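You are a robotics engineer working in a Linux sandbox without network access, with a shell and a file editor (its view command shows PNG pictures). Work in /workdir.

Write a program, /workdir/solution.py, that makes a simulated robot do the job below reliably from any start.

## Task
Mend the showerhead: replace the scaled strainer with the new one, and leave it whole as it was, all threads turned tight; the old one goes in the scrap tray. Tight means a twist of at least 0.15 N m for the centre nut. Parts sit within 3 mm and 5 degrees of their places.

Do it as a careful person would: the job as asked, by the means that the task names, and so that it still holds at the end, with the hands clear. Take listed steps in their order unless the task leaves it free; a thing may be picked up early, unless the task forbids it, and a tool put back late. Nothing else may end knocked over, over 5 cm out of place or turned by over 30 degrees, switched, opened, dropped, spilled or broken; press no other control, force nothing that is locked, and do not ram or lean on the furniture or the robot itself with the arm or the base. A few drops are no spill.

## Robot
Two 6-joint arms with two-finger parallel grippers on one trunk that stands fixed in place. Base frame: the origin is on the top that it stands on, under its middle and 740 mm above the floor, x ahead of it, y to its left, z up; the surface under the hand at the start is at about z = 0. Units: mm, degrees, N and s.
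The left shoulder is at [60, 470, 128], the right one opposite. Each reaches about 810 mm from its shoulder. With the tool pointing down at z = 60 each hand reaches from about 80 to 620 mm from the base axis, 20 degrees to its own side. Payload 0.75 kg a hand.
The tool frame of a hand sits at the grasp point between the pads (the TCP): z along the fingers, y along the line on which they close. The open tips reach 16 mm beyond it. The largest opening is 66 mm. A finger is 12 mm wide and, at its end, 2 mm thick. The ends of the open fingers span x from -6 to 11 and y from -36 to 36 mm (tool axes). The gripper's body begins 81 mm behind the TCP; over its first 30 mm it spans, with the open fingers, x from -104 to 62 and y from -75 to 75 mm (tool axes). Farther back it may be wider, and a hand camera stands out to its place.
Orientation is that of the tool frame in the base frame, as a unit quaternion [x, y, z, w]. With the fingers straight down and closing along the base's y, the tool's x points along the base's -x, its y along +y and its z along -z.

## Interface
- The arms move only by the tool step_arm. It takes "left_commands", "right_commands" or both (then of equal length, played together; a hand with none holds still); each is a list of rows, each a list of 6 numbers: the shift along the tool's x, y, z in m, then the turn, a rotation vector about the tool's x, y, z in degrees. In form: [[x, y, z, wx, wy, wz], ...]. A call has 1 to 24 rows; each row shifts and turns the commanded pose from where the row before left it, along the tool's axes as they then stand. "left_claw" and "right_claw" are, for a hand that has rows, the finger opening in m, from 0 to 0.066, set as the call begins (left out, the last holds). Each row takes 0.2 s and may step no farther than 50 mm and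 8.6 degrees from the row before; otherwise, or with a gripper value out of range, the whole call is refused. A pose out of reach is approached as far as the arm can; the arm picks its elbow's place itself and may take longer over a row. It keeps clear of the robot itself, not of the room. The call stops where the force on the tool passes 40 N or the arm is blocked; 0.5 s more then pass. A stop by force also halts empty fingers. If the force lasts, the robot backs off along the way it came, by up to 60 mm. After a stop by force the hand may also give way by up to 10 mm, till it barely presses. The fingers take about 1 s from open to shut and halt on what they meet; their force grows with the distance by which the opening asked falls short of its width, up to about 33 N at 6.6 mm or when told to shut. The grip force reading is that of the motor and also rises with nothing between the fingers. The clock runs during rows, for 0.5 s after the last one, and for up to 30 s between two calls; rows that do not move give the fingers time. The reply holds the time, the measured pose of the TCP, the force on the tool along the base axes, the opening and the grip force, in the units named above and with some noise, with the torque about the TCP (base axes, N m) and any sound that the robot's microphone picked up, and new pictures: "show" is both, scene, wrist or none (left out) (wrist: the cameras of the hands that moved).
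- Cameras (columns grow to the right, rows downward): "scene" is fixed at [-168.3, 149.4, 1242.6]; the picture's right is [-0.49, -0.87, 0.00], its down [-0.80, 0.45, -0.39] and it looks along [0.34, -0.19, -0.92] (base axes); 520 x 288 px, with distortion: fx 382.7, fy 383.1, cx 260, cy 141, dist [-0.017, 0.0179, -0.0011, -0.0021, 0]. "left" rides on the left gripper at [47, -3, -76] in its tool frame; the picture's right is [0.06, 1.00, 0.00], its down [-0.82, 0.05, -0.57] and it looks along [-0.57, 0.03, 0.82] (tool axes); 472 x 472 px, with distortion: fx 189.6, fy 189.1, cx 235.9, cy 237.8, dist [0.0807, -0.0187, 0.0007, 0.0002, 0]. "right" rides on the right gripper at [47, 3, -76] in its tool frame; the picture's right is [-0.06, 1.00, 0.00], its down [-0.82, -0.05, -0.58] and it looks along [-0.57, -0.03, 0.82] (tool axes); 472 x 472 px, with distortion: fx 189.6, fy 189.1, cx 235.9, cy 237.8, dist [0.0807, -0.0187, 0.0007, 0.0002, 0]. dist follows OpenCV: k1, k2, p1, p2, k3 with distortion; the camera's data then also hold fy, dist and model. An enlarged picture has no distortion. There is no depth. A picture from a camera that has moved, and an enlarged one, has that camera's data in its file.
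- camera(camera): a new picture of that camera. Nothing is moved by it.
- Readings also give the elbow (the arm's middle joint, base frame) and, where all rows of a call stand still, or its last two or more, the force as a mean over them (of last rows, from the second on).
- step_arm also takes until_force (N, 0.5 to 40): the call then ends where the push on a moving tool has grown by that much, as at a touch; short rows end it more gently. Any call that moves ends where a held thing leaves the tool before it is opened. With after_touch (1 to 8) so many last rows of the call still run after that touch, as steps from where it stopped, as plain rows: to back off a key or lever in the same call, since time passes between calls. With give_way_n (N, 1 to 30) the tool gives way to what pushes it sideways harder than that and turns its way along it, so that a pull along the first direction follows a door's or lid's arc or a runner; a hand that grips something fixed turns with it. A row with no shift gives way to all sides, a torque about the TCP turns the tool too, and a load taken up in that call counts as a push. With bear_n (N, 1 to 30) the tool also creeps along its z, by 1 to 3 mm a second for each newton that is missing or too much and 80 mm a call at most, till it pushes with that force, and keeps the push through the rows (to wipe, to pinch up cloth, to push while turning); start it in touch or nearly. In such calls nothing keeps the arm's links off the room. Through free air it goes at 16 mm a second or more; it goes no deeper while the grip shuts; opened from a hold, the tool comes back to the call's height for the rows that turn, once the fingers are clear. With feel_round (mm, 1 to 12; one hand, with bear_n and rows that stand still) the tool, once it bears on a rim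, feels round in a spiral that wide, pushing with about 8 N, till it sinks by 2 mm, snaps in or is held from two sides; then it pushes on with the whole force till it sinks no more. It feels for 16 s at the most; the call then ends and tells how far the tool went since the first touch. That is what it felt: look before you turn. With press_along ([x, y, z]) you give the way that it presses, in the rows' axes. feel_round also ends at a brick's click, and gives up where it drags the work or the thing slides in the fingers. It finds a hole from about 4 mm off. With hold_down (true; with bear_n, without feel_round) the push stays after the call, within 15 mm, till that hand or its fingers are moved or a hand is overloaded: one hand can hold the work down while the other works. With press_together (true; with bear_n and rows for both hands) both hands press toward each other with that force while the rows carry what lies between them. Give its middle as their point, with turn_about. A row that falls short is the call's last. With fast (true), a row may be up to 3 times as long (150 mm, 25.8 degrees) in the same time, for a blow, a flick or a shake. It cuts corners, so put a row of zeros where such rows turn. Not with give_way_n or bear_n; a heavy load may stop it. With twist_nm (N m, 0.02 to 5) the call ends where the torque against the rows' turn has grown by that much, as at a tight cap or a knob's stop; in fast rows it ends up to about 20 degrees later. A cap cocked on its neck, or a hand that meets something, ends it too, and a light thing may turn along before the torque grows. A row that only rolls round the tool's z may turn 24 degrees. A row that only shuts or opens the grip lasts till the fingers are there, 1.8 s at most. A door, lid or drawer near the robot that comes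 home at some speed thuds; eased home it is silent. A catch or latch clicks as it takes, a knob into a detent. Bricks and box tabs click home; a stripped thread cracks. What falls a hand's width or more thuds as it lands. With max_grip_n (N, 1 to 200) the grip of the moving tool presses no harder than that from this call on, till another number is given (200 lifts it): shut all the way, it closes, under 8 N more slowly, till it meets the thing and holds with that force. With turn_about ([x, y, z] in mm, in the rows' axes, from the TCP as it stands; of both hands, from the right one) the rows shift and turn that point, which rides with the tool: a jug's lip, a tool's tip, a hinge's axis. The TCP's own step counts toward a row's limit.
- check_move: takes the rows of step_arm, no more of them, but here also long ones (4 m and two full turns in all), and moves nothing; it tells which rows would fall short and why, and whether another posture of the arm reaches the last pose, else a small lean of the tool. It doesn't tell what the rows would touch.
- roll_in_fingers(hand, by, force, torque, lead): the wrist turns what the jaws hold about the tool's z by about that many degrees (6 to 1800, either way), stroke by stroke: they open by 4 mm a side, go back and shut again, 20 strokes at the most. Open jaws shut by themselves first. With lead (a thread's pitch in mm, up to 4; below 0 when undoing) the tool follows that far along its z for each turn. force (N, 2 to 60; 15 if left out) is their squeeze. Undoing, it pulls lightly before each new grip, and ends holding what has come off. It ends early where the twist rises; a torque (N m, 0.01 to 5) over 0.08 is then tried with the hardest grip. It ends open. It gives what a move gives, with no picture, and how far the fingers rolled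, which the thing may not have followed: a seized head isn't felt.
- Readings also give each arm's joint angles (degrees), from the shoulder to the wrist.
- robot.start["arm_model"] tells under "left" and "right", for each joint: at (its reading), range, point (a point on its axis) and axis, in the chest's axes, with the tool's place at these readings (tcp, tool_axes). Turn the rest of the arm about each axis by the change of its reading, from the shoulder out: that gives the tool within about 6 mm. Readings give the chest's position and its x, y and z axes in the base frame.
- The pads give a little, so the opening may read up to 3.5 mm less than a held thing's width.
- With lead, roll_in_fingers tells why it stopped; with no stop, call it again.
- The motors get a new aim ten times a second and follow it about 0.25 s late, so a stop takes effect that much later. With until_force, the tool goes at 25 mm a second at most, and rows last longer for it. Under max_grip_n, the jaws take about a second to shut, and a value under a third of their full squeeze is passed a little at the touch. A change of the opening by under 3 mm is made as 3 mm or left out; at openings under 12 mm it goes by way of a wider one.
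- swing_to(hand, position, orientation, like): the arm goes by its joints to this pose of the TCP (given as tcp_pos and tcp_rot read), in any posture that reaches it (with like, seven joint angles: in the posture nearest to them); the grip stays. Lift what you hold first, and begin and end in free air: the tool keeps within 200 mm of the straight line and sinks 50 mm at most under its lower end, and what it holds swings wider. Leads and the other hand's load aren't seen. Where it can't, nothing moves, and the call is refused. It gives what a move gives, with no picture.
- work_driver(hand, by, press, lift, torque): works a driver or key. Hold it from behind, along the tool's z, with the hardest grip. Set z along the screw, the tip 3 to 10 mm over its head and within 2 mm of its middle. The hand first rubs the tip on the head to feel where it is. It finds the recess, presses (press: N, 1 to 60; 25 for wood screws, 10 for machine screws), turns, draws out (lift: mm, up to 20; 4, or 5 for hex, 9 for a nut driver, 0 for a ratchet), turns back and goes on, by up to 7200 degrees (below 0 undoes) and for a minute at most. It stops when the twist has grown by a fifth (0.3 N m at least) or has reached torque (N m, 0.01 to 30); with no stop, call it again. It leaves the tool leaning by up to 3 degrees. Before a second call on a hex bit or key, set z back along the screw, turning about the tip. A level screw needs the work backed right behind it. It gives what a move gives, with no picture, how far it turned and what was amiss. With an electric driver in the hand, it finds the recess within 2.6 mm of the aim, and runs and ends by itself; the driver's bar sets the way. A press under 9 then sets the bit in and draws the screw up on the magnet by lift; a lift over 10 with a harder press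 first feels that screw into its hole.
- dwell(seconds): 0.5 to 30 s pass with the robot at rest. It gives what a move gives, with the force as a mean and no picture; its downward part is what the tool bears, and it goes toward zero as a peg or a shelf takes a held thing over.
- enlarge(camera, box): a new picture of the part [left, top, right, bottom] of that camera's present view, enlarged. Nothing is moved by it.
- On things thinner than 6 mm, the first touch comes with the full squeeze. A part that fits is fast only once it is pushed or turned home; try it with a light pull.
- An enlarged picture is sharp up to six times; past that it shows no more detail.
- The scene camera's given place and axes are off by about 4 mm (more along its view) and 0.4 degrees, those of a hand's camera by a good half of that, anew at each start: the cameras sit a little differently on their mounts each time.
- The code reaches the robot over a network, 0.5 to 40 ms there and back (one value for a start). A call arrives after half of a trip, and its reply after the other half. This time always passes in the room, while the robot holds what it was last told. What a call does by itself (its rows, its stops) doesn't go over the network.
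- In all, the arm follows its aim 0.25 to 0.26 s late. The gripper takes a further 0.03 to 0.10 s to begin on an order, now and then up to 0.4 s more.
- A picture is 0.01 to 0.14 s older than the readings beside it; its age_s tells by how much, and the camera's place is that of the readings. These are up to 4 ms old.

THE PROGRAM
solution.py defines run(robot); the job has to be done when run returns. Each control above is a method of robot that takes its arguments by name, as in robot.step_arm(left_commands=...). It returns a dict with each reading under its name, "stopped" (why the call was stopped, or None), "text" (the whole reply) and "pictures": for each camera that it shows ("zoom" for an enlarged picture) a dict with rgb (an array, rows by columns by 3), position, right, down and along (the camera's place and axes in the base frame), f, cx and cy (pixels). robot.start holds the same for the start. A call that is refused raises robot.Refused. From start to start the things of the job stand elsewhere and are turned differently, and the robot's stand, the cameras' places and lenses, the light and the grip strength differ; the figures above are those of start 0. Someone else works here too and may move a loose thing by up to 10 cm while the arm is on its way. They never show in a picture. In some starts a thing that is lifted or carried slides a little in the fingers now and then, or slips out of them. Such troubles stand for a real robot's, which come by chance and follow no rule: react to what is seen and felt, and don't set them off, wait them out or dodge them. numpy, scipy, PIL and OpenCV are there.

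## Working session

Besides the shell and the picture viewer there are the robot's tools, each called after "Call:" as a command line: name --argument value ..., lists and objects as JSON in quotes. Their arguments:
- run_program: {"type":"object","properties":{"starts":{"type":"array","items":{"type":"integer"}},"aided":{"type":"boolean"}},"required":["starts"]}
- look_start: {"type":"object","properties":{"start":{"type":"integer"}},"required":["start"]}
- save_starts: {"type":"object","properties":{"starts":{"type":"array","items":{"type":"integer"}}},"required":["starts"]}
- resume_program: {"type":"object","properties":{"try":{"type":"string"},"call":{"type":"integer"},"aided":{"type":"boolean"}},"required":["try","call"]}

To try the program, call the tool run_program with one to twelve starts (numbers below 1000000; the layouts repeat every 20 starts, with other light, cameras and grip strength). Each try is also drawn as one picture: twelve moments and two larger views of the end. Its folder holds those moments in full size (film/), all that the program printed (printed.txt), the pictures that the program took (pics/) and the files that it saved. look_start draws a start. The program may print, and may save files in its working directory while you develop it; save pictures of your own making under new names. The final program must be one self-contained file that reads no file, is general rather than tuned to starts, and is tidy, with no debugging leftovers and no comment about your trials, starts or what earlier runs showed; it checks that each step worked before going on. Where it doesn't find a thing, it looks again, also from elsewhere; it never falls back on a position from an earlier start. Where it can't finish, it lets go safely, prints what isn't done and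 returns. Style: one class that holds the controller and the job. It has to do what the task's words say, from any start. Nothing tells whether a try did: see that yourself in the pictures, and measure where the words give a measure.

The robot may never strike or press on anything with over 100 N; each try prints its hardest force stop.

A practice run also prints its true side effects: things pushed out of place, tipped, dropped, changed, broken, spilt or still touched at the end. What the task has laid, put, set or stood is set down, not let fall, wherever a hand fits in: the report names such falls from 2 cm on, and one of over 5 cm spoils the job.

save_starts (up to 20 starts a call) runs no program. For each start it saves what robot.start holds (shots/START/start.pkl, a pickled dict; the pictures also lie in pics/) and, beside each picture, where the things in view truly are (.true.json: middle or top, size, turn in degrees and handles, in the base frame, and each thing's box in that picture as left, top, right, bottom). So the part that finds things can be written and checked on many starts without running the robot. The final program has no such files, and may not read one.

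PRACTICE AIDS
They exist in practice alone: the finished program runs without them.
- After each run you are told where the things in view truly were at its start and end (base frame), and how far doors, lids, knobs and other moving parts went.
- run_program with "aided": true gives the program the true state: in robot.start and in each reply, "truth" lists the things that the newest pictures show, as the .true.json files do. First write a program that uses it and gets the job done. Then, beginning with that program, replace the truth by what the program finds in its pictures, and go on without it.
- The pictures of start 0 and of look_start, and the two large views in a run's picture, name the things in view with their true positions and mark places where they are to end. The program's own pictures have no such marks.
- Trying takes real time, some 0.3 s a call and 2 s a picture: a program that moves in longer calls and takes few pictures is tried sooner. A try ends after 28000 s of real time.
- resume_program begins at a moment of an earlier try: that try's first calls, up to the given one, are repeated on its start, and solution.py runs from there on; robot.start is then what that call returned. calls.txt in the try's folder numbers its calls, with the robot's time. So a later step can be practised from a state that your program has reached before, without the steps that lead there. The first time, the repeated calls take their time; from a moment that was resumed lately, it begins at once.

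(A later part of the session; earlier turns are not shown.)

View /workdir/runs/002_start0/film.png

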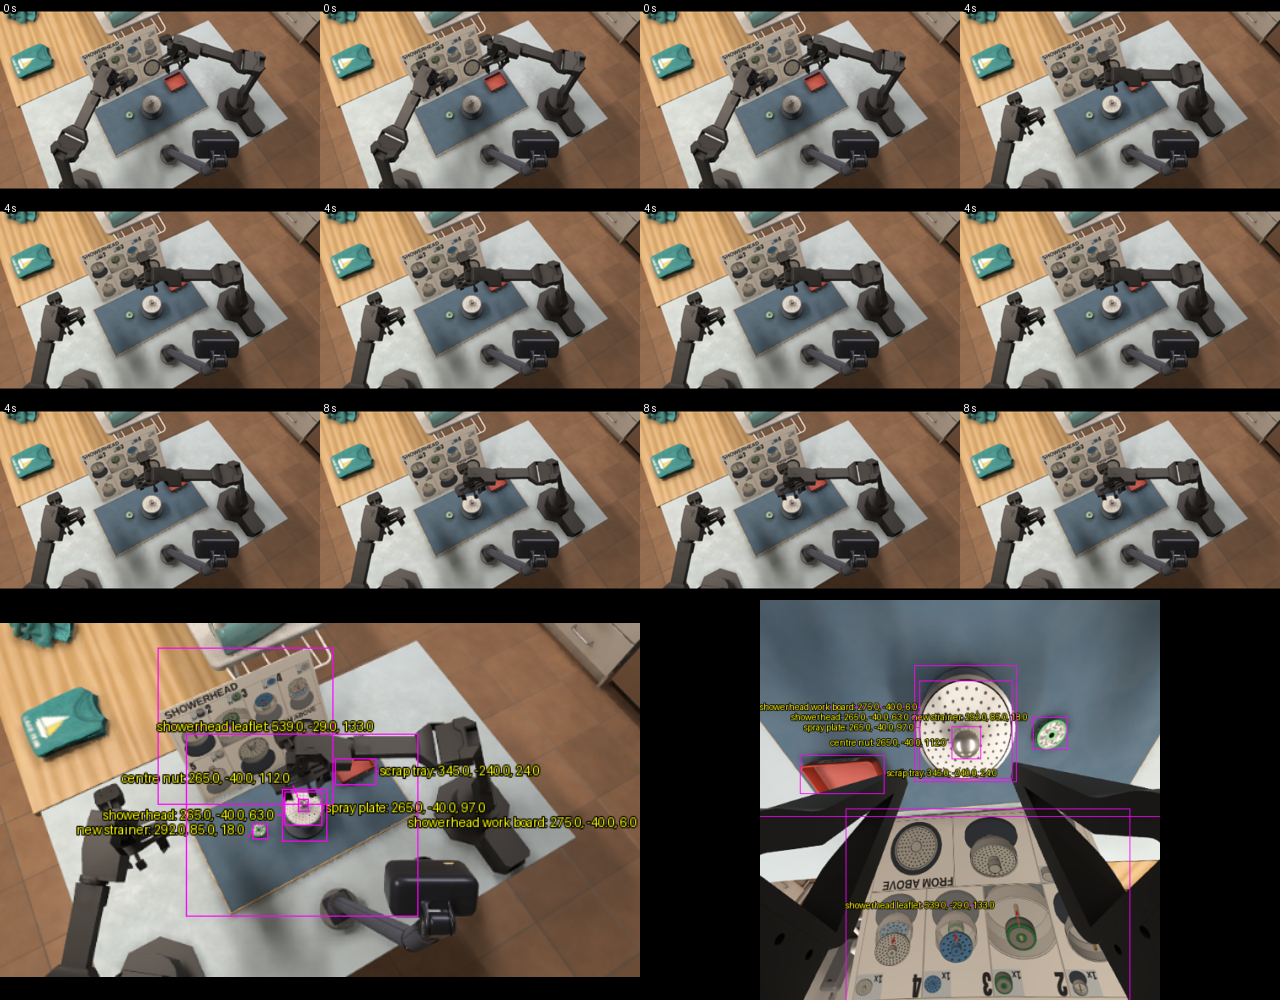

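```bash
cd /workdir; cat > mont.py <<'E'
import sys,cv2,numpy as np,os
def mont(files,out,cols=3,size=472,rot=False):
    ims=[]
    for f in files:
        im=cv2.imread(f) if isinstance(f,str) else f
        if rot: im=im[::-1,::-1].copy()
        s=size/max(im.shape[:2]); im=cv2.resize(im,None,fx=s,fy=s,interpolation=cv2.INTER_AREA if s<1 else cv2.INTER_CUBIC)
        c=np.zeros((size,size,3),np.uint8); c[:im.shape[0],:im.shape[1]]=im[:size,:size]
        if isinstance(f,str): cv2.putText(c,os.path.basename(f)[:-4],(3,14),0,0.5,(0,255,255),1)
        ims.append(c)
    while len(ims)%cols: ims.append(np.zeros_like(ims[0]))
    cv2.imwrite(out,np.vstack([np.hstack(ims[i:i+cols]) for i in range(0,len(ims),cols)]))
if __name__=='__main__':
    mont(sys.argv[5:],sys.argv[1],int(sys.argv[2]),int(sys.argv[3]),bool(int(sys.argv[4])))
E
cd runs/002_start0/pics; python3 /workdir/mont.py /workdir/pics/m.png 3 520 1 004_zoom.png 005_right.png 006_zoom.png 007_zoom.png 009_zoom.png 010_zoom.png
```

```text
(no output)
```

View /workdir/pics/m.png

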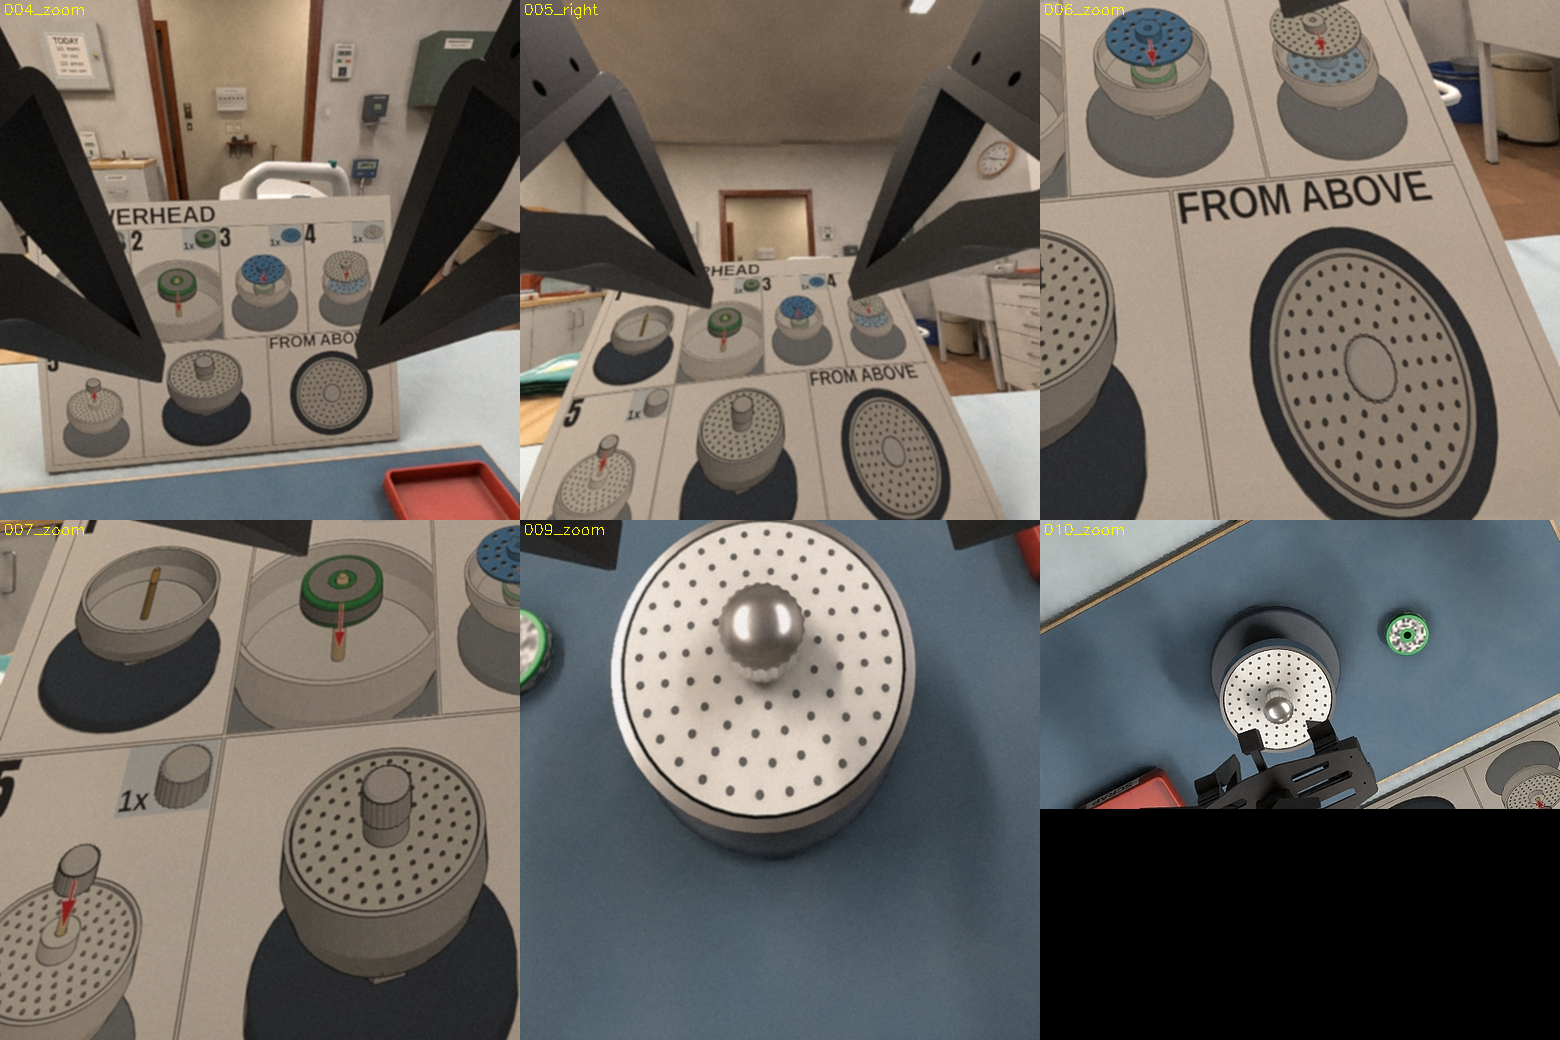

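```bash
cd /workdir; python3 - <<'E'
import pickle,cv2,numpy as np
from mont import mont
S=[pickle.load(open(f'/workdir/shots/{s}/start.pkl','rb')) for s in range(20)]
mont([s['pictures']['left']['rgb'][:,:,::-1].copy() for s in S],'pics/m.png',5,310)
for s in S: print([ (c,p['f'],p['cx'],p['cy'],np.round(p['dist'],3).tolist(),p['model']) for c,p in s['pictures'].items() if c!='right'])
E
```

```text
[('scene', 382.7, 260.0, 141.0, [-0.017, 0.018, -0.001, -0.002, 0.0], 'radial'), ('left', 189.6, 235.9, 237.8, [0.081, -0.019, 0.001, 0.0, 0.0], 'radial')]
[('scene', 371.1, 260.0, 141.0, [-0.017, 0.018, -0.001, -0.002, 0.0], 'radial'), ('left', 189.6, 235.9, 237.8, [0.081, -0.019, 0.001, 0.0, 0.0], 'radial')]
[('scene', 382.7, 260.0, 141.0, [-0.017, 0.018, -0.001, -0.002, 0.0], 'radial'), ('left', 189.6, 235.9, 237.8, [0.081, -0.019, 0.001, 0.0, 0.0], 'radial')]
[('scene', 382.7, 260.0, 141.0, [-0.017, 0.018, -0.001, -0.002, 0.0], 'radial'), ('left', 189.6, 235.9, 237.8, [0.081, -0.019, 0.001, 0.0, 0.0], 'radial')]
[('scene', 382.7, 260.0, 141.0, [-0.017, 0.018, -0.001, -0.002, 0.0], 'radial'), ('left', 189.6, 235.9, 237.8, [0.081, -0.019, 0.001, 0.0, 0.0], 'radial')]
[('scene', 382.7, 260.0, 141.0, [-0.017, 0.018, -0.001, -0.002, 0.0], 'radial'), ('left', 189.6, 235.9, 237.8, [0.081, -0.019, 0.001, 0.0, 0.0], 'radial')]
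[('scene', 382.7, 260.0, 141.0, [-0.017, 0.018, -0.001, -0.002, 0.0], 'radial'), ('left', 189.6, 235.9, 237.8, [0.081, -0.019, 0.001, 0.0, 0.0], 'radial')]
[('scene', 382.7, 260.0, 141.0, [-0.017, 0.018, -0.001, -0.002, 0.0], 'radial'), ('left', 189.6, 235.9, 237.8, [0.081, -0.019, 0.001, 0.0, 0.0], 'radial')]
[('scene', 382.7, 260.0, 141.0, [-0.017, 0.018, -0.001, -0.002, 0.0], 'radial'), ('left', 189.6, 235.9, 237.8, [0.081, -0.019, 0.001, 0.0, 0.0], 'radial')]
[('scene', 382.7, 260.0, 141.0, [-0.017, 0.018, -0.001, -0.002, 0.0], 'radial'), ('left', 189.6, 235.9, 237.8, [0.081, -0.019, 0.001, 0.0, 0.0], 'radial')]
[('scene', 382.7, 260.0, 141.0, [-0.017, 0.018, -0.001, -0.002, 0.0], 'radial'), ('left', 189.6, 235.9, 237.8, [0.081, -0.019, 0.001, 0.0, 0.0], 'radial')]
[('scene', 379.2, 260.0, 141.0, [-0.017, 0.018, -0.001, -0.002, 0.0], 'radial'), ('left', 189.6, 235.9, 237.8, [0.081, -0.019, 0.001, 0.0, 0.0], 'radial')]
[('scene', 361.8, 260.0, 141.0, [-0.017, 0.018, -0.001, -0.002, 0.0], 'radial'), ('left', 189.6, 235.9, 237.8, [0.081, -0.019, 0.001, 0.0, 0.0], 'radial')]
[('scene', 382.7, 260.0, 141.0, [-0.017, 0.018, -0.001, -0.002, 0.0], 'radial'), ('left', 189.6, 235.9, 237.8, [0.081, -0.019, 0.001, 0.0, 0.0], 'radial')]
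[('scene', 382.7, 260.0, 141.0, [-0.017, 0.018, -0.001, -0.002, 0.0], 'radial'), ('left', 189.6, 235.9, 237.8, [0.081, -0.019, 0.001, 0.0, 0.0], 'radial')]
[('scene', 382.7, 260.0, 141.0, [-0.017, 0.018, -0.001, -0.002, 0.0], 'radial'), ('left', 189.6, 235.9, 237.8, [0.081, -0.019, 0.001, 0.0, 0.0], 'radial')]
[('scene', 301.9, 260.0, 141.0, [-0.017, 0.018, -0.001, -0.002, 0.0], 'radial'), ('left', 189.6, 235.9, 237.8, [0.081, -0.019, 0.001, 0.0, 0.0], 'radial')]
[('scene', 340.9, 260.0, 141.0, [-0.017, 0.018, -0.001, -0.002, 0.0], 'radial'), ('left', 189.6, 235.9, 237.8, [0.081, -0.019, 0.001, 0.0, 0.0], 'radial')]
[('scene', 382.7, 260.0, 141.0, [-0.017, 0.018, -0.001, -0.002, 0.0], 'radial'), ('left', 189.6, 235.9, 237.8, [0.081, -0.019, 0.001, 0.0, 0.0], 'radial')]
[('scene', 343.7, 260.0, 141.0, [-0.017, 0.018, -0.001, -0.002, 0.0], 'radial'), ('left', 189.6, 235.9, 237.8, [0.081, -0.019, 0.001, 0.0, 0.0], 'radial')]
```

View /workdir/pics/m.png

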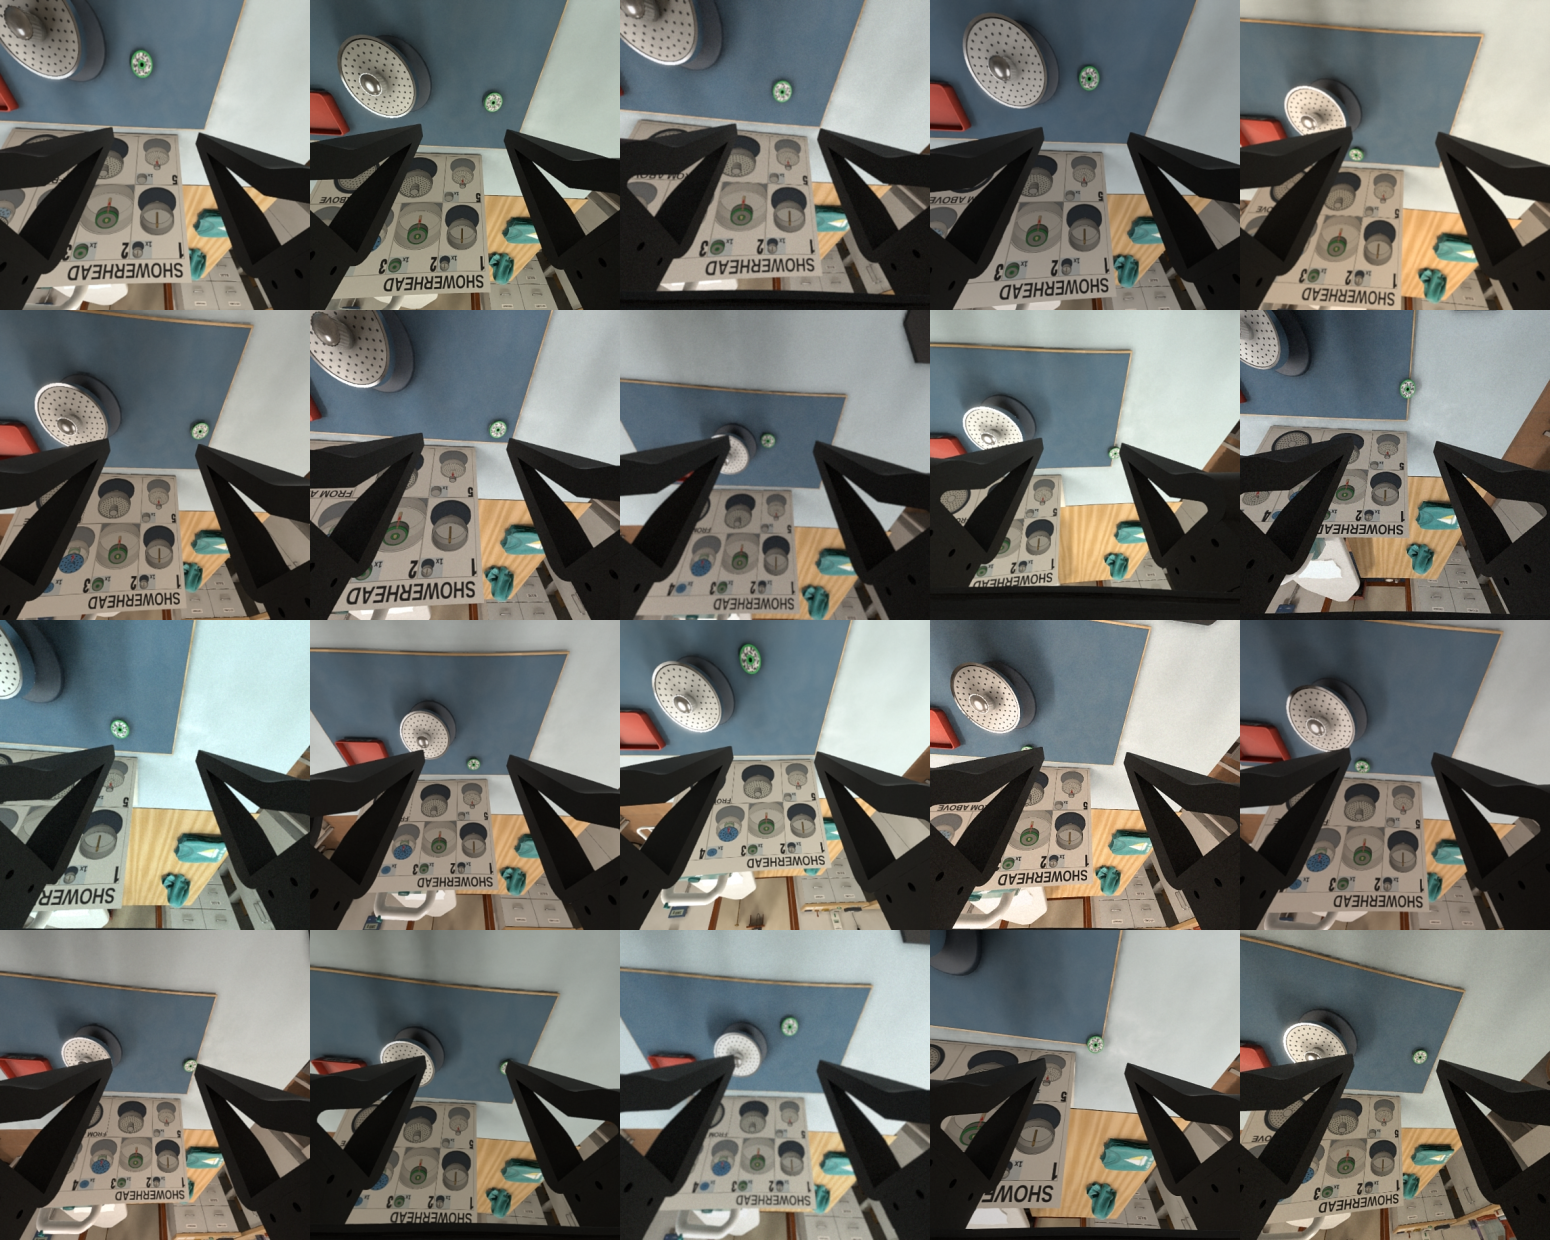

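```bash
cd /workdir; cat > base0.py <<'E'
import numpy as np, cv2, pickle
from scipy.spatial.transform import Rotation as R
D=R.from_quat([0,1,0,0])
def E(ax,a): return R.from_euler(ax,a,degrees=True)
class B:
    def __init__(s,robot):
        s.r=robot; s.st=robot.start; s.log=[('start',{},robot.start,None)]
        s.cmd={h:s.pose(h) for h in ('left','right')}
    def pose(s,h): return np.array(s.st[h+'_tcp_pos'],float),R.from_quat(s.st[h+'_tcp_rot'])
    def call(s,name,**k):
        r=getattr(s.r,name)(**k)
        if 'left_tcp_pos' in r: s.st=r
        s.log.append((name,k,r,dict(s.cmd)))
        return r
    def say(s,h,tag=''):
        p,r=s.pose(h); c,cr=s.cmd[h]
        print(len(s.log)-1,tag,h,'t',s.st['time'],'cmd',c.round(1),'p',p,'rot',(r*D.inv()).as_rotvec(degrees=True).round(1),'F',s.st[h+'_force'],s.st[h+'_ft_torque'],'gap',s.st[h+'_finger_gap'],s.st[h+'_finger_force'],s.st[h+'_joint angles'],s.st['stopped'])
    def mv(s,h,p,rot=None,step=30,claw=None,tail=0,**k):
        p0,r0=s.cmd[h]; p=np.array(p,float); r1=r0 if rot is None else rot
        dv=(r0.inv()*r1).as_rotvec(degrees=True)
        n=int(max(np.linalg.norm(p-p0)/step,np.linalg.norm(dv)/8))+1
        rows=[];r=r0
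        for i in range(n):
            rows.append([float(v) for v in list(r.inv().apply((p-p0)/n)/1000)+list(dv/n)]); r=r*R.from_rotvec(dv/n,degrees=True)
        rows+=[[0]*6]*tail
        s.cmd[h]=(p,r1)
        if claw is not None: k[h+'_claw']=claw/1000
        r=s.call('step_arm',**{h+'_commands':rows},**k); s.say(h); return r
    def rel(s,h,d,w=(0,0,0),**k): return s.mv(h,s.cmd[h][0]+np.array(d),R.from_rotvec(w,degrees=True)*s.cmd[h][1],**k)
    def save(s): pickle.dump(s.log,open('log.pkl','wb'))
def run(robot):
    b=B(robot)
    try: job(b)
    finally: b.save()
E
cat base0.py > solution.py; cat >> solution.py <<'E'
def job(b):
    b.mv('left',[265,200,200],E('z',-90)*D)
    b.mv('left',[265,90,130],E('z',-90)*E('y',-20)*D,show='wrist')
    b.call('enlarge',camera='left',box=[136,136,336,336])
    b.mv('left',[265,90,70],E('z',-90)*E('y',-35)*D,show='wrist')
    b.call('enlarge',camera='left',box=[136,136,336,336])
    b.mv('left',[265,120,130],E('z',-90)*E('y',-20)*D)
    h='right'
    def z(): b.call('enlarge',camera=h,box=[116,40,356,280])
    b.mv(h,[265,-40,220],D); z()
    b.mv(h,[265,-40,165],D); z()
    b.call('dwell',seconds=2); b.say(h,'dwell')
    for ax in range(3):
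        for sg,n in ((1,6),(-1,12),(1,6)):
            for i in range(n):
                d=np.zeros(3); d[ax]=2*sg; b.rel(h,d)
            z()
    for ax in range(3):
        for sg,n in ((1,4),(-1,8),(1,4)):
            for i in range(n):
                d=np.zeros(3); d[ax]=1.5*sg; b.rel(h,(0,0,0),d)
            z()
    for a in (45,45,-90,-45,-45,-45,-45):
        b.rel(h,(0,0,0),(0,0,a)); z()
    b.mv(h,[265,-40,165],E('z',-1)*D)
    for g in (50,40,30,20,10,0):
        b.rel(h,(0,0,0),claw=g,show='wrist'); z()
E
```

```text
(no output)
```

Call:
run_program --starts '[0]' --aided true

```text
start 0: the program ran to its end; ended at 120 s after 176 calls; force stops 0; side effects: none; picture: runs/003_start0/film.png
truly, at the start (base frame, mm): new strainer middle [292.0, 85.0, 18.0], turned 152.0 degrees; spray plate middle [265.0, -40.0, 97.0], turned -90.0 degrees; centre nut middle [265.0, -40.0, 112.0], turned -90.0 degrees; scrap tray top [345.0, -240.0, 15.0], turned -90.0 degrees; scrap tray middle [345.0, -240.0, 24.0], turned -90.0 degrees; showerhead middle [265.0, -40.0, 63.0], turned -90.0 degrees; showerhead leaflet middle [539.0, -29.0, 133.0], turned -90.0 degrees; showerhead work board middle [275.0, -40.0, 6.0], turned -90.0 degrees
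truly, at the end (base frame, mm): new strainer middle [292.0, 85.0, 18.0], turned 152.0 degrees; spray plate middle [265.0, -40.0, 97.0], turned -90.0 degrees; centre nut middle [265.0, -40.0, 112.0], turned -90.0 degrees; scrap tray top [345.0, -240.0, 15.0], turned -90.0 degrees; showerhead middle [265.0, -40.0, 63.0], turned -90.0 degrees; showerhead work board middle [275.0, -40.0, 6.0], turned -90.0 degrees; scrap tray middle [345.0, -240.0, 24.0], turned -90.0 degrees; showerhead leaflet middle [539.0, -29.0, 133.0], turned -90.0 degrees
.  44.7] F [-3.8, -7.0, -2.7] [0.07, -0.03, 0.0] gap 66.0 0.0 [64.7, 24.0, 0.0, 68.2, -0.1, 87.9, 20.1] None
152  right t 100.4 cmd [265. -40. 165.] p [278.1 -45.7 166.4] rot [-0.8 -0.6 84.3] F [8.0, -1.4, 2.8] [-0.01, 1.2, -1.06] gap 66.0 0.0 [63.1, 24.0, 0.0, 68.2, -0.9, 87.6, -21.2] None
154  right t 103.3 cmd [265. -40. 165.] p [266.  -40.4 165. ] rot [-0.1 -0.5  0.1] F [-3.2, -7.2, -2.9] [0.24, -0.05, 0.06] gap 66.0 0.0 [64.5, 24.0, 0.0, 68.5, -0.3, 87.4, 64.4] None
156  right t 105.2 cmd [265. -40. 165.] p [265.8 -40.4 165.2] rot [  0.   -0.4 -44.9] F [-5.1, -11.0, -3.5] [0.15, 0.0, 0.04] gap 66.0 0.0 [64.5, 24.0, 0.0, 68.4, -0.3, 87.5, 109.4] None
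158  right t 107.0 cmd [265. -40. 165.] p [265.6 -40.4 165.5] rot [  0.1  -0.3 -89.7] F [-0.7, -2.2, 0.9] [-0.01, 0.07, 0.04] gap 66.0 0.2 [64.5, 24.0, 0.0, 68.3, -0.2, 87.6, 154.1] None
160  right t 108.3 cmd [265. -40. 165.] p [265.9 -40.6 165.5] rot [   0.     0.  -110.9] F [-0.8, -0.2, 2.0] [-0.17, 0.0, 0.03] gap 66.0 0.2 [64.4, 24.0, 0.0, 68.3, 0.0, 87.6, 175.2] None
162  right t 109.0 cmd [265. -40. 165.] p [266.8 -40.9 165.5] rot [   0.    0. -111.] F [-0.1, 0.8, 2.1] [-0.16, -0.01, 0.01] gap 66.0 0.1 [64.3, 24.0, 0.0, 68.3, 0.0, 87.6, 175.2] None
164  right t 114.1 cmd [265. -40. 165.] p [267.3 -41.6 165. ] rot [ 0.   0.  67.3] F [2.1, 5.7, 4.8] [-0.24, 0.09, -0.01] gap 66.0 0.0 [64.2, 24.0, 0.0, 68.5, 0.0, 87.6, -3.1] None
165  right t 115.2 cmd [265. -40. 165.] p [267.3 -41.6 164.9] rot [ 0.   0.  67.8] F [-0.9, -0.4, 1.6] [-0.09, 0.1, -0.03] gap 50.0 0.0 [64.2, 24.0, 0.0, 68.5, 0.0, 87.6, -3.7] None
167  right t 116.2 cmd [265. -40. 165.] p [267.3 -41.6 164.9] rot [ 0.   0.  67.8] F [-1.1, -1.1, 0.9] [-0.04, 0.08, -0.02] gap 40.0 0.0 [64.2, 24.0, 0.0, 68.5, 0.0, 87.6, -3.7] None
169  right t 117.1 cmd [265. -40. 165.] p [267.3 -41.6 164.9] rot [ 0.   0.  67.8] F [-0.9, -1.2, 1.2] [-0.07, 0.1, -0.04] gap 29.9 0.1 [64.2, 24.0, 0.0, 68.5, 0.0, 87.6, -3.7] None
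171  right t 118.0 cmd [265. -40. 165.] p [267.3 -41.6 164.9] rot [ 0.   0.  67.8] F [-1.4, -1.1, 1.4] [-0.09, 0.06, -0.01] gap 20.1 0.0 [64.2, 24.0, 0.0, 68.5, 0.0, 87.6, -3.7] None
173  right t 118.9 cmd [265. -40. 165.] p [267.3 -41.6 164.9] rot [ 0.   0.  67.8] F [-0.7, -1.3, 1.6] [-0.02, 0.07, -0.04] gap 10.0 0.1 [64.2, 24.0, 0.0, 68.5, 0.0, 87.6, -3.7] None
175  right t 119.9 cmd [265. -40. 165.] p [267.3 -41.6 164.9] rot [ 0.   0.  67.8] F [-0.5, 0.2, 1.1] [-0.08, 0.06, -0.01] gap 0.0 25.1 [64.2, 24.0, 0.0, 68.5, 0.0, 87.6, -3.7] None
```

```bash
cd /workdir; sed -e 's/gap 66.[0-9] 0.[0-9]//; s/None//; s/right t [0-9.]*//' runs/003_start0/printed.txt | awk 'NR<=32 || (NR>=55 && NR<=112)' | cut -c1-170; cd runs/003_start0; ls; cd pics; python3 /workdir/mont.py /workdir/pics/m.png 3 500 1 003_zoom.png 005_zoom.png 008_zoom.png 010_zoom.png 169_right.png 170_zoom.png
```

```text
1  left t 3.0 cmd [265. 200. 200.] p [265.2 199.2 196. ] rot [  0.4   0.8 -89.6] F [8.0, -8.7, 2.6] [0.29, 0.1, 0.04]  [52.9, -2.9, 0.0, 99.6, -0.2, 84.1, -36.7] 
2  left t 4.5 cmd [265.  90. 130.] p [266.6  89.6 141.2] rot [-15.5 -16.5 -89. ] F [2.0, -0.9, 5.5] [0.27, 0.07, -0.1]  [56.7, 5.3, 0.0, 102.8, 12.8, 55.1, -39.2] 
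4  left t 5.8 cmd [265.  90.  70.] p [265.3  87.7  78.7] rot [-27.6 -28.4 -87.3] F [0.8, -1.5, 5.6] [0.17, 0.19, -0.21]  [52.5, 6.6, 0.0, 119.8, 42.8, 31.0, -71.0] 
6  left t 6.9 cmd [265. 120. 130.] p [265.3 122.7 118.3] rot [-15.7 -14.7 -88.7] F [1.0, -0.3, -6.9] [-0.17, -0.08, 0.1]  [53.6, 2.7, 0.0, 110.5, 15.0, 52.3, -43.9] 
7   cmd [265. -40. 220.] p [267.1 -44.3 223.9] rot [ 0.2 -0.3  0.1] F [-6.7, -15.1, -7.5] [0.22, -0.11, 0.03]  [64.1, 23.9, 0.0, 57.4, -0.2, 98.5, 64.0] 
9   cmd [265. -40. 165.] p [264.7 -39.1 168.4] rot [ 0.  -0.2  0.1] F [3.5, 4.3, 4.6] [-0.18, 0.12, 0.01]  [64.6, 24.1, 0.0, 67.6, -0.2, 88.2, 64.5] 
11 dwell  cmd [265. -40. 165.] p [264.9 -39.2 167.4] rot [ 0.  -0.2  0.1] F [2.7, 6.0, 4.4] [-0.26, 0.13, 0.01]  [64.6, 24.1, 0.0, 67.9, -0.2, 87.9, 64.5] 
12   cmd [267. -40. 165.] p [264.9 -39.3 167.3] rot [ 0.  -0.2  0.1] F [0.1, -1.3, 1.7] [-0.14, 0.07, -0.02]  [64.6, 24.1, 0.0, 67.9, -0.2, 87.9, 64.5] 
13   cmd [269. -40. 165.] p [266.4 -39.8 167.3] rot [ 0.  -0.2  0.1] F [-2.6, -4.6, 0.3] [-0.19, 0.09, -0.02]  [64.4, 24.1, 0.0, 67.9, -0.2, 87.9, 64.3] 
14   cmd [271. -40. 165.] p [268.6 -40.9 167.4] rot [ 0.  -0.2  0.1] F [-7.2, -12.9, -3.6] [0.01, 0.02, -0.02]  [64.1, 24.1, 0.0, 67.9, -0.2, 87.9, 64.0] 
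15   cmd [273. -40. 165.] p [270.9 -40.2 167.3] rot [ 0.2 -0.3  0.1] F [-7.6, -14.4, -4.9] [0.2, -0.11, -0.02]  [63.9, 24.4, 0.0, 67.5, -0.2, 87.9, 63.9] 
16   cmd [275. -40. 165.] p [273.2 -39.8 167.2] rot [ 0.2 -0.3  0. ] F [-7.8, -14.0, -5.3] [0.26, -0.1, -0.04]  [63.7, 24.6, 0.0, 67.1, -0.2, 88.0, 63.6] 
17   cmd [277. -40. 165.] p [275.9 -40.3 166.9] rot [ 0.2 -0.3  0.1] F [-7.5, -13.5, -4.9] [0.23, -0.13, -0.03]  [63.4, 24.8, 0.0, 66.8, -0.2, 88.1, 63.3] 
19   cmd [275. -40. 165.] p [276.  -40.3 166.9] rot [ 0.2 -0.3  0.1] F [-2.0, -4.2, 0.2] [0.03, 0.01, -0.02]  [63.4, 24.8, 0.0, 66.8, -0.2, 88.1, 63.3] 
20   cmd [273. -40. 165.] p [275.5 -40.  166.9] rot [ 0.2 -0.3  0.1] F [-1.7, -6.2, -0.1] [0.01, -0.02, 0.04]  [63.5, 24.8, 0.0, 66.8, -0.2, 88.1, 63.3] 
21   cmd [271. -40. 165.] p [273.1 -39.7 165.3] rot [ 0.  -0.2  0.1] F [2.8, 5.6, 4.7] [-0.22, 0.13, 0.04]  [63.7, 24.8, 0.0, 67.1, -0.2, 88.1, 63.6] 
22   cmd [269. -40. 165.] p [271.5 -39.1 165.4] rot [ 0.  -0.2  0.1] F [2.2, 2.9, 3.1] [-0.12, 0.07, 0.02]  [63.9, 24.9, 0.0, 67.1, -0.2, 88.0, 63.8] 
23   cmd [267. -40. 165.] p [269.5 -38.9 164.2] rot [-0.2 -0.1  0.1] F [3.5, 7.5, 4.3] [-0.27, 0.14, 0.0]  [64.2, 24.9, 0.0, 67.3, -0.2, 88.0, 64.0] 
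24   cmd [265. -40. 165.] p [267.6 -39.4 161.4] rot [-0.5  0.   0.1] F [4.9, 8.6, 4.1] [-0.24, 0.11, 0.02]  [64.3, 24.9, 0.0, 67.8, -0.2, 87.8, 64.2] 
25   cmd [263. -40. 165.] p [265.7 -39.2 159.9] rot [-0.7  0.1  0.1] F [6.0, 10.5, 3.8] [-0.28, 0.15, 0.0]  [64.6, 24.9, 0.0, 68.1, -0.2, 87.7, 64.4] 
26   cmd [261. -40. 165.] p [263.9 -39.  158. ] rot [-0.9  0.2  0.1] F [5.9, 11.1, 3.1] [-0.27, 0.12, 0.04]  [64.8, 24.9, 0.0, 68.4, -0.2, 87.6, 64.6] 
27   cmd [259. -40. 165.] p [261.3 -37.9 158.1] rot [-0.9  0.2  0.1] F [3.4, 7.6, 2.2] [-0.17, 0.08, 0.05]  [65.1, 24.9, 0.0, 68.4, -0.2, 87.6, 65.0] 
28   cmd [257. -40. 165.] p [259.3 -38.1 156.8] rot [-1.   0.3  0.1] F [6.0, 12.9, 3.0] [-0.26, 0.14, 0.04]  [65.3, 24.9, 0.0, 68.7, -0.2, 87.5, 65.2] 
29   cmd [255. -40. 165.] p [257.2 -37.5 154.2] rot [-1.1  0.3  0.1] F [6.5, 13.8, 4.1] [-0.25, 0.17, 0.03]  [65.5, 24.9, 0.0, 69.2, -0.2, 87.3, 65.4] 
30   cmd [253. -40. 165.] p [254.2 -39.1 151.1] rot [-1.6  0.5  0.1] F [8.5, 16.1, 1.6] [-0.24, 0.18, -0.01]  [65.8, 24.7, 0.0, 70.0, -0.2, 86.9, 65.7] 
32   cmd [255. -40. 165.] p [254.2 -39.1 151.1] rot [-1.6  0.5  0.1] F [3.4, 9.0, -1.9] [-0.05, 0.08, 0.01]  [65.8, 24.7, 0.0, 70.0, -0.2, 86.9, 65.7] 
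33   cmd [257. -40. 165.] p [255.7 -39.6 151.5] rot [-1.6  0.5  0. ] F [-1.8, -1.4, -6.2] [0.27, -0.1, -0.05]  [65.6, 24.7, 0.0, 70.0, -0.2, 86.9, 65.5] 
34   cmd [259. -40. 165.] p [257.6 -39.6 152.5] rot [-1.4  0.3  0. ] F [-2.4, -3.5, -5.3] [0.25, -0.1, -0.02]  [65.4, 24.7, 0.0, 69.8, -0.2, 86.9, 65.3] 
35   cmd [261. -40. 165.] p [260.2 -39.4 154.5] rot [-1.1  0.3  0.1] F [-3.2, -3.4, -5.5] [0.24, -0.11, -0.02]  [65.1, 24.7, 0.0, 69.4, -0.2, 87.1, 65.0] 
36   cmd [263. -40. 165.] p [261.9 -40.4 154.9] rot [-1.1  0.3  0.1] F [-1.5, -2.0, -5.0] [0.13, -0.05, -0.03]  [64.9, 24.7, 0.0, 69.3, -0.2, 87.1, 64.8] 
37   cmd [265. -40. 165.] p [263.8 -39.2 158.4] rot [-0.7  0.1  0.1] F [-4.3, -7.7, -5.6] [0.26, -0.09, 0.03]  [64.7, 24.7, 0.0, 68.7, -0.2, 87.3, 64.6] 
39   cmd [265. -38. 165.] p [265.4 -37.6 163.5] rot [-0.2 -0.1  0.1] F [-5.5, -10.6, -4.5] [0.24, -0.07, 0.02]  [64.7, 24.7, 0.0, 67.7, -0.2, 87.8, 64.6] 
64   cmd [265. -40. 165.] p [266.2 -41.2 166.8] rot [ 0.2 -0.3  0.1] F [-5.7, -13.8, -3.8] [0.26, -0.12, 0.04]  [64.4, 23.7, 0.0, 68.6, -0.2, 87.4, 64.2] 
66   cmd [265. -40. 167.] p [265.6 -41.1 167.9] rot [ 0.1 -0.3  0.1] F [-6.3, -12.8, -4.8] [0.27, -0.13, 0.01]  [64.5, 23.7, 0.0, 68.4, -0.2, 87.7, 64.3] 
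67   cmd [265. -40. 169.] p [265.4 -41.5 168.9] rot [ 0.  -0.2  0.1] F [-4.1, -10.5, -3.2] [0.24, -0.07, 0.0]  [64.5, 23.7, 0.0, 68.2, -0.2, 88.0, 64.3] 
68   cmd [265. -40. 171.] p [265.8 -41.4 172. ] rot [ 0.  -0.2  0.1] F [-6.2, -12.3, -4.9] [0.29, -0.09, 0.04]  [64.5, 23.7, 0.0, 67.6, -0.2, 88.5, 64.3] 
69   cmd [265. -40. 173.] p [265.6 -41.1 175. ] rot [ 0.1 -0.3  0.1] F [-5.7, -11.9, -5.5] [0.26, -0.11, 0.03]  [64.5, 23.7, 0.0, 67.1, -0.2, 89.1, 64.3] 
70   cmd [265. -40. 175.] p [265.8 -41.1 177.1] rot [ 0.1 -0.3  0.1] F [-6.4, -14.0, -4.9] [0.25, -0.08, -0.01]  [64.5, 23.7, 0.0, 66.7, -0.2, 89.4, 64.3] 
71   cmd [265. -40. 177.] p [266.  -41.  178.7] rot [ 0.2 -0.3  0.1] F [-6.0, -13.1, -5.6] [0.27, -0.08, -0.02]  [64.5, 23.7, 0.0, 66.4, -0.2, 89.7, 64.3] 
73   cmd [265. -40. 175.] p [266.  -41.  178.7] rot [ 0.2 -0.3  0.1] F [0.4, -0.1, 2.1] [-0.25, 0.16, 0.03]  [64.5, 23.7, 0.0, 66.4, -0.2, 89.7, 64.3] 
74   cmd [265. -40. 173.] p [266.  -40.4 178.7] rot [ 0.3 -0.3  0.1] F [1.7, 2.6, 4.6] [-0.28, 0.13, 0.05]  [64.5, 23.7, 0.0, 66.4, -0.2, 89.5, 64.3] 
75   cmd [265. -40. 171.] p [266.4 -39.7 177.6] rot [ 0.3 -0.3  0.1] F [2.2, 1.5, 5.4] [-0.25, 0.14, 0.03]  [64.5, 23.7, 0.0, 66.6, -0.2, 89.2, 64.3] 
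76   cmd [265. -40. 169.] p [266.4 -39.5 175.8] rot [ 0.5 -0.5  0.1] F [1.9, 2.2, 4.9] [-0.26, 0.13, -0.02]  [64.5, 23.7, 0.0, 66.9, -0.2, 88.7, 64.3] 
77   cmd [265. -40. 167.] p [266.2 -40.2 171.8] rot [ 0.3 -0.3  0.1] F [0.7, 2.4, 5.1] [-0.23, 0.14, 0.03]  [64.5, 23.7, 0.0, 67.7, -0.2, 88.1, 64.3] 
78   cmd [265. -40. 165.] p [266.2 -40.2 169.4] rot [ 0.3 -0.3  0.1] F [2.0, 3.1, 4.2] [-0.22, 0.14, 0.03]  [64.5, 23.7, 0.0, 68.1, -0.2, 87.7, 64.3] 
79   cmd [265. -40. 163.] p [266.2 -40.2 169.4] rot [ 0.3 -0.3  0.1] F [0.8, -0.8, 3.1] [-0.24, 0.14, 0.03]  [64.5, 23.7, 0.0, 68.1, -0.2, 87.6, 64.3] 
80   cmd [265. -40. 161.] p [266.3 -39.8 167.3] rot [ 0.5 -0.5  0.1] F [1.7, 1.6, 5.7] [-0.24, 0.14, 0.01]  [64.5, 23.7, 0.0, 68.5, -0.2, 87.1, 64.3] 
81   cmd [265. -40. 159.] p [266.  -40.1 164.4] rot [ 0.3 -0.3  0.1] F [1.7, 2.0, 4.7] [-0.24, 0.12, 0.01]  [64.5, 23.7, 0.0, 69.1, -0.2, 86.7, 64.3] 
82   cmd [265. -40. 157.] p [266.  -40.1 162. ] rot [ 0.3 -0.3  0.1] F [1.6, 2.2, 5.2] [-0.26, 0.17, 0.01]  [64.5, 23.7, 0.0, 69.5, -0.2, 86.2, 64.3] 
83   cmd [265. -40. 155.] p [265.6 -40.7 159.6] rot [ 0.3 -0.3  0.1] F [2.4, 2.7, 4.5] [-0.24, 0.14, 0.04]  [64.5, 23.7, 0.0, 70.0, -0.2, 85.9, 64.3] 
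84   cmd [265. -40. 153.] p [266.1 -40.3 158.9] rot [ 0.3 -0.5  0.1] F [1.3, 1.0, 4.2] [-0.22, 0.14, -0.01]  [64.5, 23.7, 0.0, 70.1, -0.2, 85.6, 64.3] 
86   cmd [265. -40. 155.] p [266.1 -40.2 158.9] rot [ 0.5 -0.6  0.1] F [-1.1, -1.9, 0.2] [0.25, -0.09, 0.03]  [64.5, 23.7, 0.0, 70.1, -0.2, 85.5, 64.3] 
87   cmd [265. -40. 157.] p [265.8 -41.2 159.6] rot [ 0.2 -0.3  0.1] F [-6.8, -12.9, -4.8] [0.22, -0.06, 0.0]  [64.5, 23.7, 0.0, 70.0, -0.2, 86.0, 64.3] 
88   cmd [265. -40. 159.] p [265.8 -41.2 160.7] rot [ 0.1 -0.3  0.1] F [-5.2, -13.0, -5.2] [0.25, -0.1, 0.05]  [64.5, 23.7, 0.0, 69.7, -0.2, 86.3, 64.3] 
89   cmd [265. -40. 161.] p [265.5 -41.2 163.1] rot [ 0.1 -0.3  0.1] F [-5.6, -13.4, -4.4] [0.26, -0.09, 0.05]  [64.5, 23.7, 0.0, 69.3, -0.2, 86.8, 64.3] 
90   cmd [265. -40. 163.] p [265.8 -41.3 164.2] rot [ 0.1 -0.3  0.1] F [-5.7, -12.5, -5.2] [0.25, -0.1, 0.01]  [64.5, 23.7, 0.0, 69.1, -0.2, 87.0, 64.3] 
91   cmd [265. -40. 165.] p [265.6 -41.5 166.2] rot [ 0.1 -0.3  0.1] F [-5.4, -13.6, -5.2] [0.29, -0.08, 0.04]  [64.5, 23.7, 0.0, 68.7, -0.2, 87.4, 64.3] 
93   cmd [265. -40. 165.] p [265.5 -38.8 162.2] rot [ 0.8 -0.2  0.1] F [3.9, 9.0, 4.2] [-0.3, 0.08, -0.01]  [64.5, 23.7, 0.0, 69.5, 0.2, 86.0, 64.3] 
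94   cmd [265. -40. 165.] p [265.5 -38.4 152. ] rot [1.5 0.3 0.1] F [7.4, 15.6, 2.1] [-0.26, 0.01, -0.02]  [64.1, 23.6, 0.0, 71.6, 1.0, 83.6, 63.9] 
95   cmd [265. -40. 165.] p [264.3 -38.5 152.3] rot [3.  0.3 0. ] F [7.0, 15.5, 2.6] [-0.28, 0.08, -0.04]  [64.0, 22.6, 0.0, 73.3, 1.7, 81.6, 63.7] 
96   cmd [265. -40. 165.] p [264.8 -39.2 152.9] rot [4.5 0.3 0.1] F [6.4, 15.6, 1.7] [-0.26, 0.03, -0.03]  [63.6, 21.5, 0.0, 74.9, 2.4, 79.7, 63.2] 
98   cmd [265. -40. 165.] p [265.3 -41.2 156.4] rot [3.8 0.2 0.1] F [-1.8, -4.4, -5.6] [0.28, -0.07, 0.0]  [63.6, 21.5, 0.0, 74.2, 2.0, 81.1, 63.2] 
99   cmd [265. -40. 165.] p [266.3 -41.9 167.3] rot [3.3 0.  0.1] F [-6.4, -13.1, -3.4] [0.28, -0.06, 0.01]  [63.7, 21.5, 0.0, 72.0, 1.5, 83.5, 63.4] 
100   cmd [265. -40. 165.] p [266.2 -41.7 167.4] rot [ 1.7 -0.2  0.1] F [-6.1, -13.6, -3.9] [0.28, -0.01, 0.0]  [64.0, 22.6, 0.0, 70.3, 0.6, 85.6, 63.8] 
101   cmd [265. -40. 165.] p [266.3 -41.4 167.5] rot [ 0.3 -0.1  0.1] F [-6.1, -14.2, -4.4] [0.32, -0.04, 0.02]  [64.3, 23.6, 0.0, 68.6, 0.1, 87.5, 64.1] 
102   cmd [265. -40. 165.] p [266.4 -41.4 167.8] rot [-1.3 -0.1  0.2] F [-6.6, -14.0, -5.2] [0.28, -0.04, 0.02]  [64.5, 24.7, 0.0, 66.9, -0.6, 89.5, 64.4] 
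103   cmd [265. -40. 165.] p [266.5 -41.8 167.8] rot [-2.7 -0.1  0.2] F [-6.4, -14.0, -5.1] [0.27, -0.05, 0.03]  [64.8, 25.7, 0.0, 65.4, -1.2, 91.4, 64.5] 
104   cmd [265. -40. 165.] p [266.6 -41.4 167.8] rot [-4.4 -0.5 -0.2] F [-6.2, -14.4, -5.7] [0.28, -0.06, 0.01]  [65.2, 26.9, 0.0, 63.4, -2.1, 93.4, 65.3] 
105   cmd [265. -40. 165.] p [266.6 -41.6 168. ] rot [-5.6 -0.2 -0.2] F [-6.4, -14.9, -5.3] [0.25, -0.03, 0.07]  [65.3, 27.9, 0.0, 61.8, -2.4, 95.3, 65.4] 
107   cmd [265. -40. 165.] p [266.5 -39.4 162.3] rot [-5.  -0.2 -0.2] F [4.2, 9.2, 3.7] [-0.28, 0.03, 0.01]  [65.3, 27.9, 0.0, 62.8, -2.2, 93.8, 65.4] 
108   cmd [265. -40. 165.] p [265.4 -37.9 155.3] rot [-4.5  0.3 -0.2] F [6.3, 14.8, 2.8] [-0.25, 0.03, 0.0]  [65.2, 27.9, 0.0, 64.1, -1.5, 92.1, 65.4] 
109   cmd [265. -40. 165.] p [265.9 -37.8 151.1] rot [-3.3  0.5 -0.2] F [8.2, 16.8, 3.4] [-0.24, 0.06, 0.0]  [64.9, 27.3, 0.0, 65.9, -0.8, 90.0, 65.1] 
110   cmd [265. -40. 165.] p [266.  -38.1 151.6] rot [-1.8  0.6 -0.2] F [6.8, 16.8, 3.5] [-0.29, 0.04, 0.0]  [64.6, 26.1, 0.0, 67.7, -0.2, 88.0, 64.8] 
112   cmd [265. -40. 165.] p [264.7 -39.1 151.8] rot [-1.6  1.8 -0.2] F [0.4, 2.1, -4.3] [0.23, -0.19, -0.01]  [64.2, 26.1, 0.0, 67.7, 1.0, 88.4, 64.3] 
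113   cmd [265. -40. 165.] p [264.7 -39.9 154.4] rot [-1.3  3.1 -0.2] F [-2.4, -4.1, -6.3] [0.19, -0.19, -0.06]  [63.6, 26.1, 0.0, 67.2, 2.2, 89.1, 63.8] 
114   cmd [265. -40. 165.] p [265.  -40.8 158.2] rot [-0.8  4.2 -0.2] F [-5.3, -7.1, -5.8] [0.19, -0.18, -0.01]  [63.0, 26.1, 0.0, 66.6, 3.5, 90.0, 63.2] 
115   cmd [265. -40. 165.] p [264.2 -41.1 162.9] rot [-0.3  5.6 -0.2] F [-6.1, -11.3, -4.9] [0.21, -0.16, -0.06]  [62.5, 26.1, 0.0, 65.8, 4.8, 91.1, 62.7] 
117   cmd [265. -40. 165.] p [266.8 -40.2 162.5] rot [-0.3  4.5 -0.2] F [3.7, 8.1, 4.7] [-0.21, 0.17, 0.05]  [62.7, 26.1, 0.0, 65.8, 3.9, 90.6, 62.8] 
118   cmd [265. -40. 165.] p [268.2 -39.6 160.7] rot [-0.6  3.3 -0.2] F [6.1, 9.8, 4.0] [-0.23, 0.18, 0.03]  [63.0, 26.1, 0.0, 66.1, 2.7, 89.9, 63.1] 
119   cmd [265. -40. 165.] p [267.8 -39.2 156.1] rot [-1.1  1.9 -0.2] F [6.5, 13.8, 3.8] [-0.22, 0.16, 0.04]  [63.7, 26.1, 0.0, 66.9, 1.3, 88.9, 63.9] 
120   cmd [265. -40. 165.] p [267.6 -38.5 153. ] rot [-1.4  0.9 -0.2] F [8.6, 16.0, 2.5] [-0.21, 0.22, 0.01]  [64.2, 26.0, 0.0, 67.6, 0.2, 88.1, 64.3] 
121   cmd [265. -40. 165.] p [267.7 -40.2 153. ] rot [-1.5 -1.  -0.1] F [8.3, 15.9, 2.3] [-0.23, 0.21, 0.01]  [64.8, 25.2, 0.0, 68.9, -1.5, 86.8, 65.0] 
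122   cmd [265. -40. 165.] p [267.5 -39.9 152.9] rot [-1.3 -2.3 -0.1] F [8.4, 15.8, 2.6] [-0.23, 0.15, 0.0]  [65.4, 24.7, 0.0, 69.7, -2.6, 85.8, 65.7] 
123   cmd [265. -40. 165.] p [267.2 -39.8 152.7] rot [-1.4 -3.9 -0.1] F [7.8, 16.5, 2.5] [-0.18, 0.17, -0.02]  [66.0, 24.3, 0.0, 70.6, -4.1, 84.9, 66.5] 
124   cmd [265. -40. 165.] p [267.2 -38.8 153.1] rot [-1.5 -5.  -0.1] F [8.3, 15.3, 2.2] [-0.25, 0.16, -0.03]  [66.5, 24.1, 0.0, 70.8, -5.2, 84.5, 67.1] 
126   cmd [265. -40. 165.] p [265.1 -39.4 153.9] rot [-1.6 -4.2 -0.1] F [-1.8, -2.6, -5.9] [0.21, -0.16, 0.02]  [66.5, 24.1, 0.0, 70.7, -4.6, 85.0, 67.0] 
127   cmd [265. -40. 165.] p [264.7 -39.7 155.2] rot [-1.1 -3.  -0.1] F [-1.0, -1.9, -5.1] [0.25, -0.14, 0.04]  [65.9, 24.1, 0.0, 70.3, -3.2, 85.4, 66.2] 
128   cmd [265. -40. 165.] p [264.5 -39.4 160.1] rot [-0.6 -1.7 -0.2] F [-3.9, -7.6, -5.9] [0.24, -0.2, -0.05]  [65.4, 24.0, 0.0, 69.4, -1.8, 86.4, 65.6] 
129   cmd [265. -40. 165.] p [264.5 -40.4 162.3] rot [-0.3 -0.3 -0.2] F [-5.1, -8.7, -5.0] [0.22, -0.19, 0.0]  [64.8, 24.0, 0.0, 69.0, -0.5, 87.1, 64.9] 
131   cmd [265. -40. 165.] p [263.4 -40.2 164.7] rot [-0.2 -0.1  1.3] F [-6.2, -11.1, -5.3] [0.24, -0.19, -0.02]  [64.7, 24.0, 0.0, 68.5, -0.1, 87.6, 63.4] 
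calls.txt
film
film.png
log.pkl
pics
printed.txt
solution.py[ WARN:0@0.032] global loadsave.cpp:275 findDecoder imread_('005_zoom.png'): can't open/read file: check file path/integrity
Traceback (most recent call last):
  File "/workdir/mont.py", line 14, in <module>
    mont(sys.argv[5:],sys.argv[1],int(sys.argv[2]),int(sys.argv[3]),bool(int(sys.argv[4])))
    ~~~~^^^^^^^^^^^^^^^^^^^^^^^^^^^^^^^^^^^^^^^^^^^^^^^^^^^^^^^^^^^^^^^^^^^^^^^^^^^^^^^^^^^
  File "/workdir/mont.py", line 6, in mont
    if rot: im=im[::-1,::-1].copy()
               ~~^^^^^^^^^^^
TypeError: 'NoneType' object is not subscriptable
```

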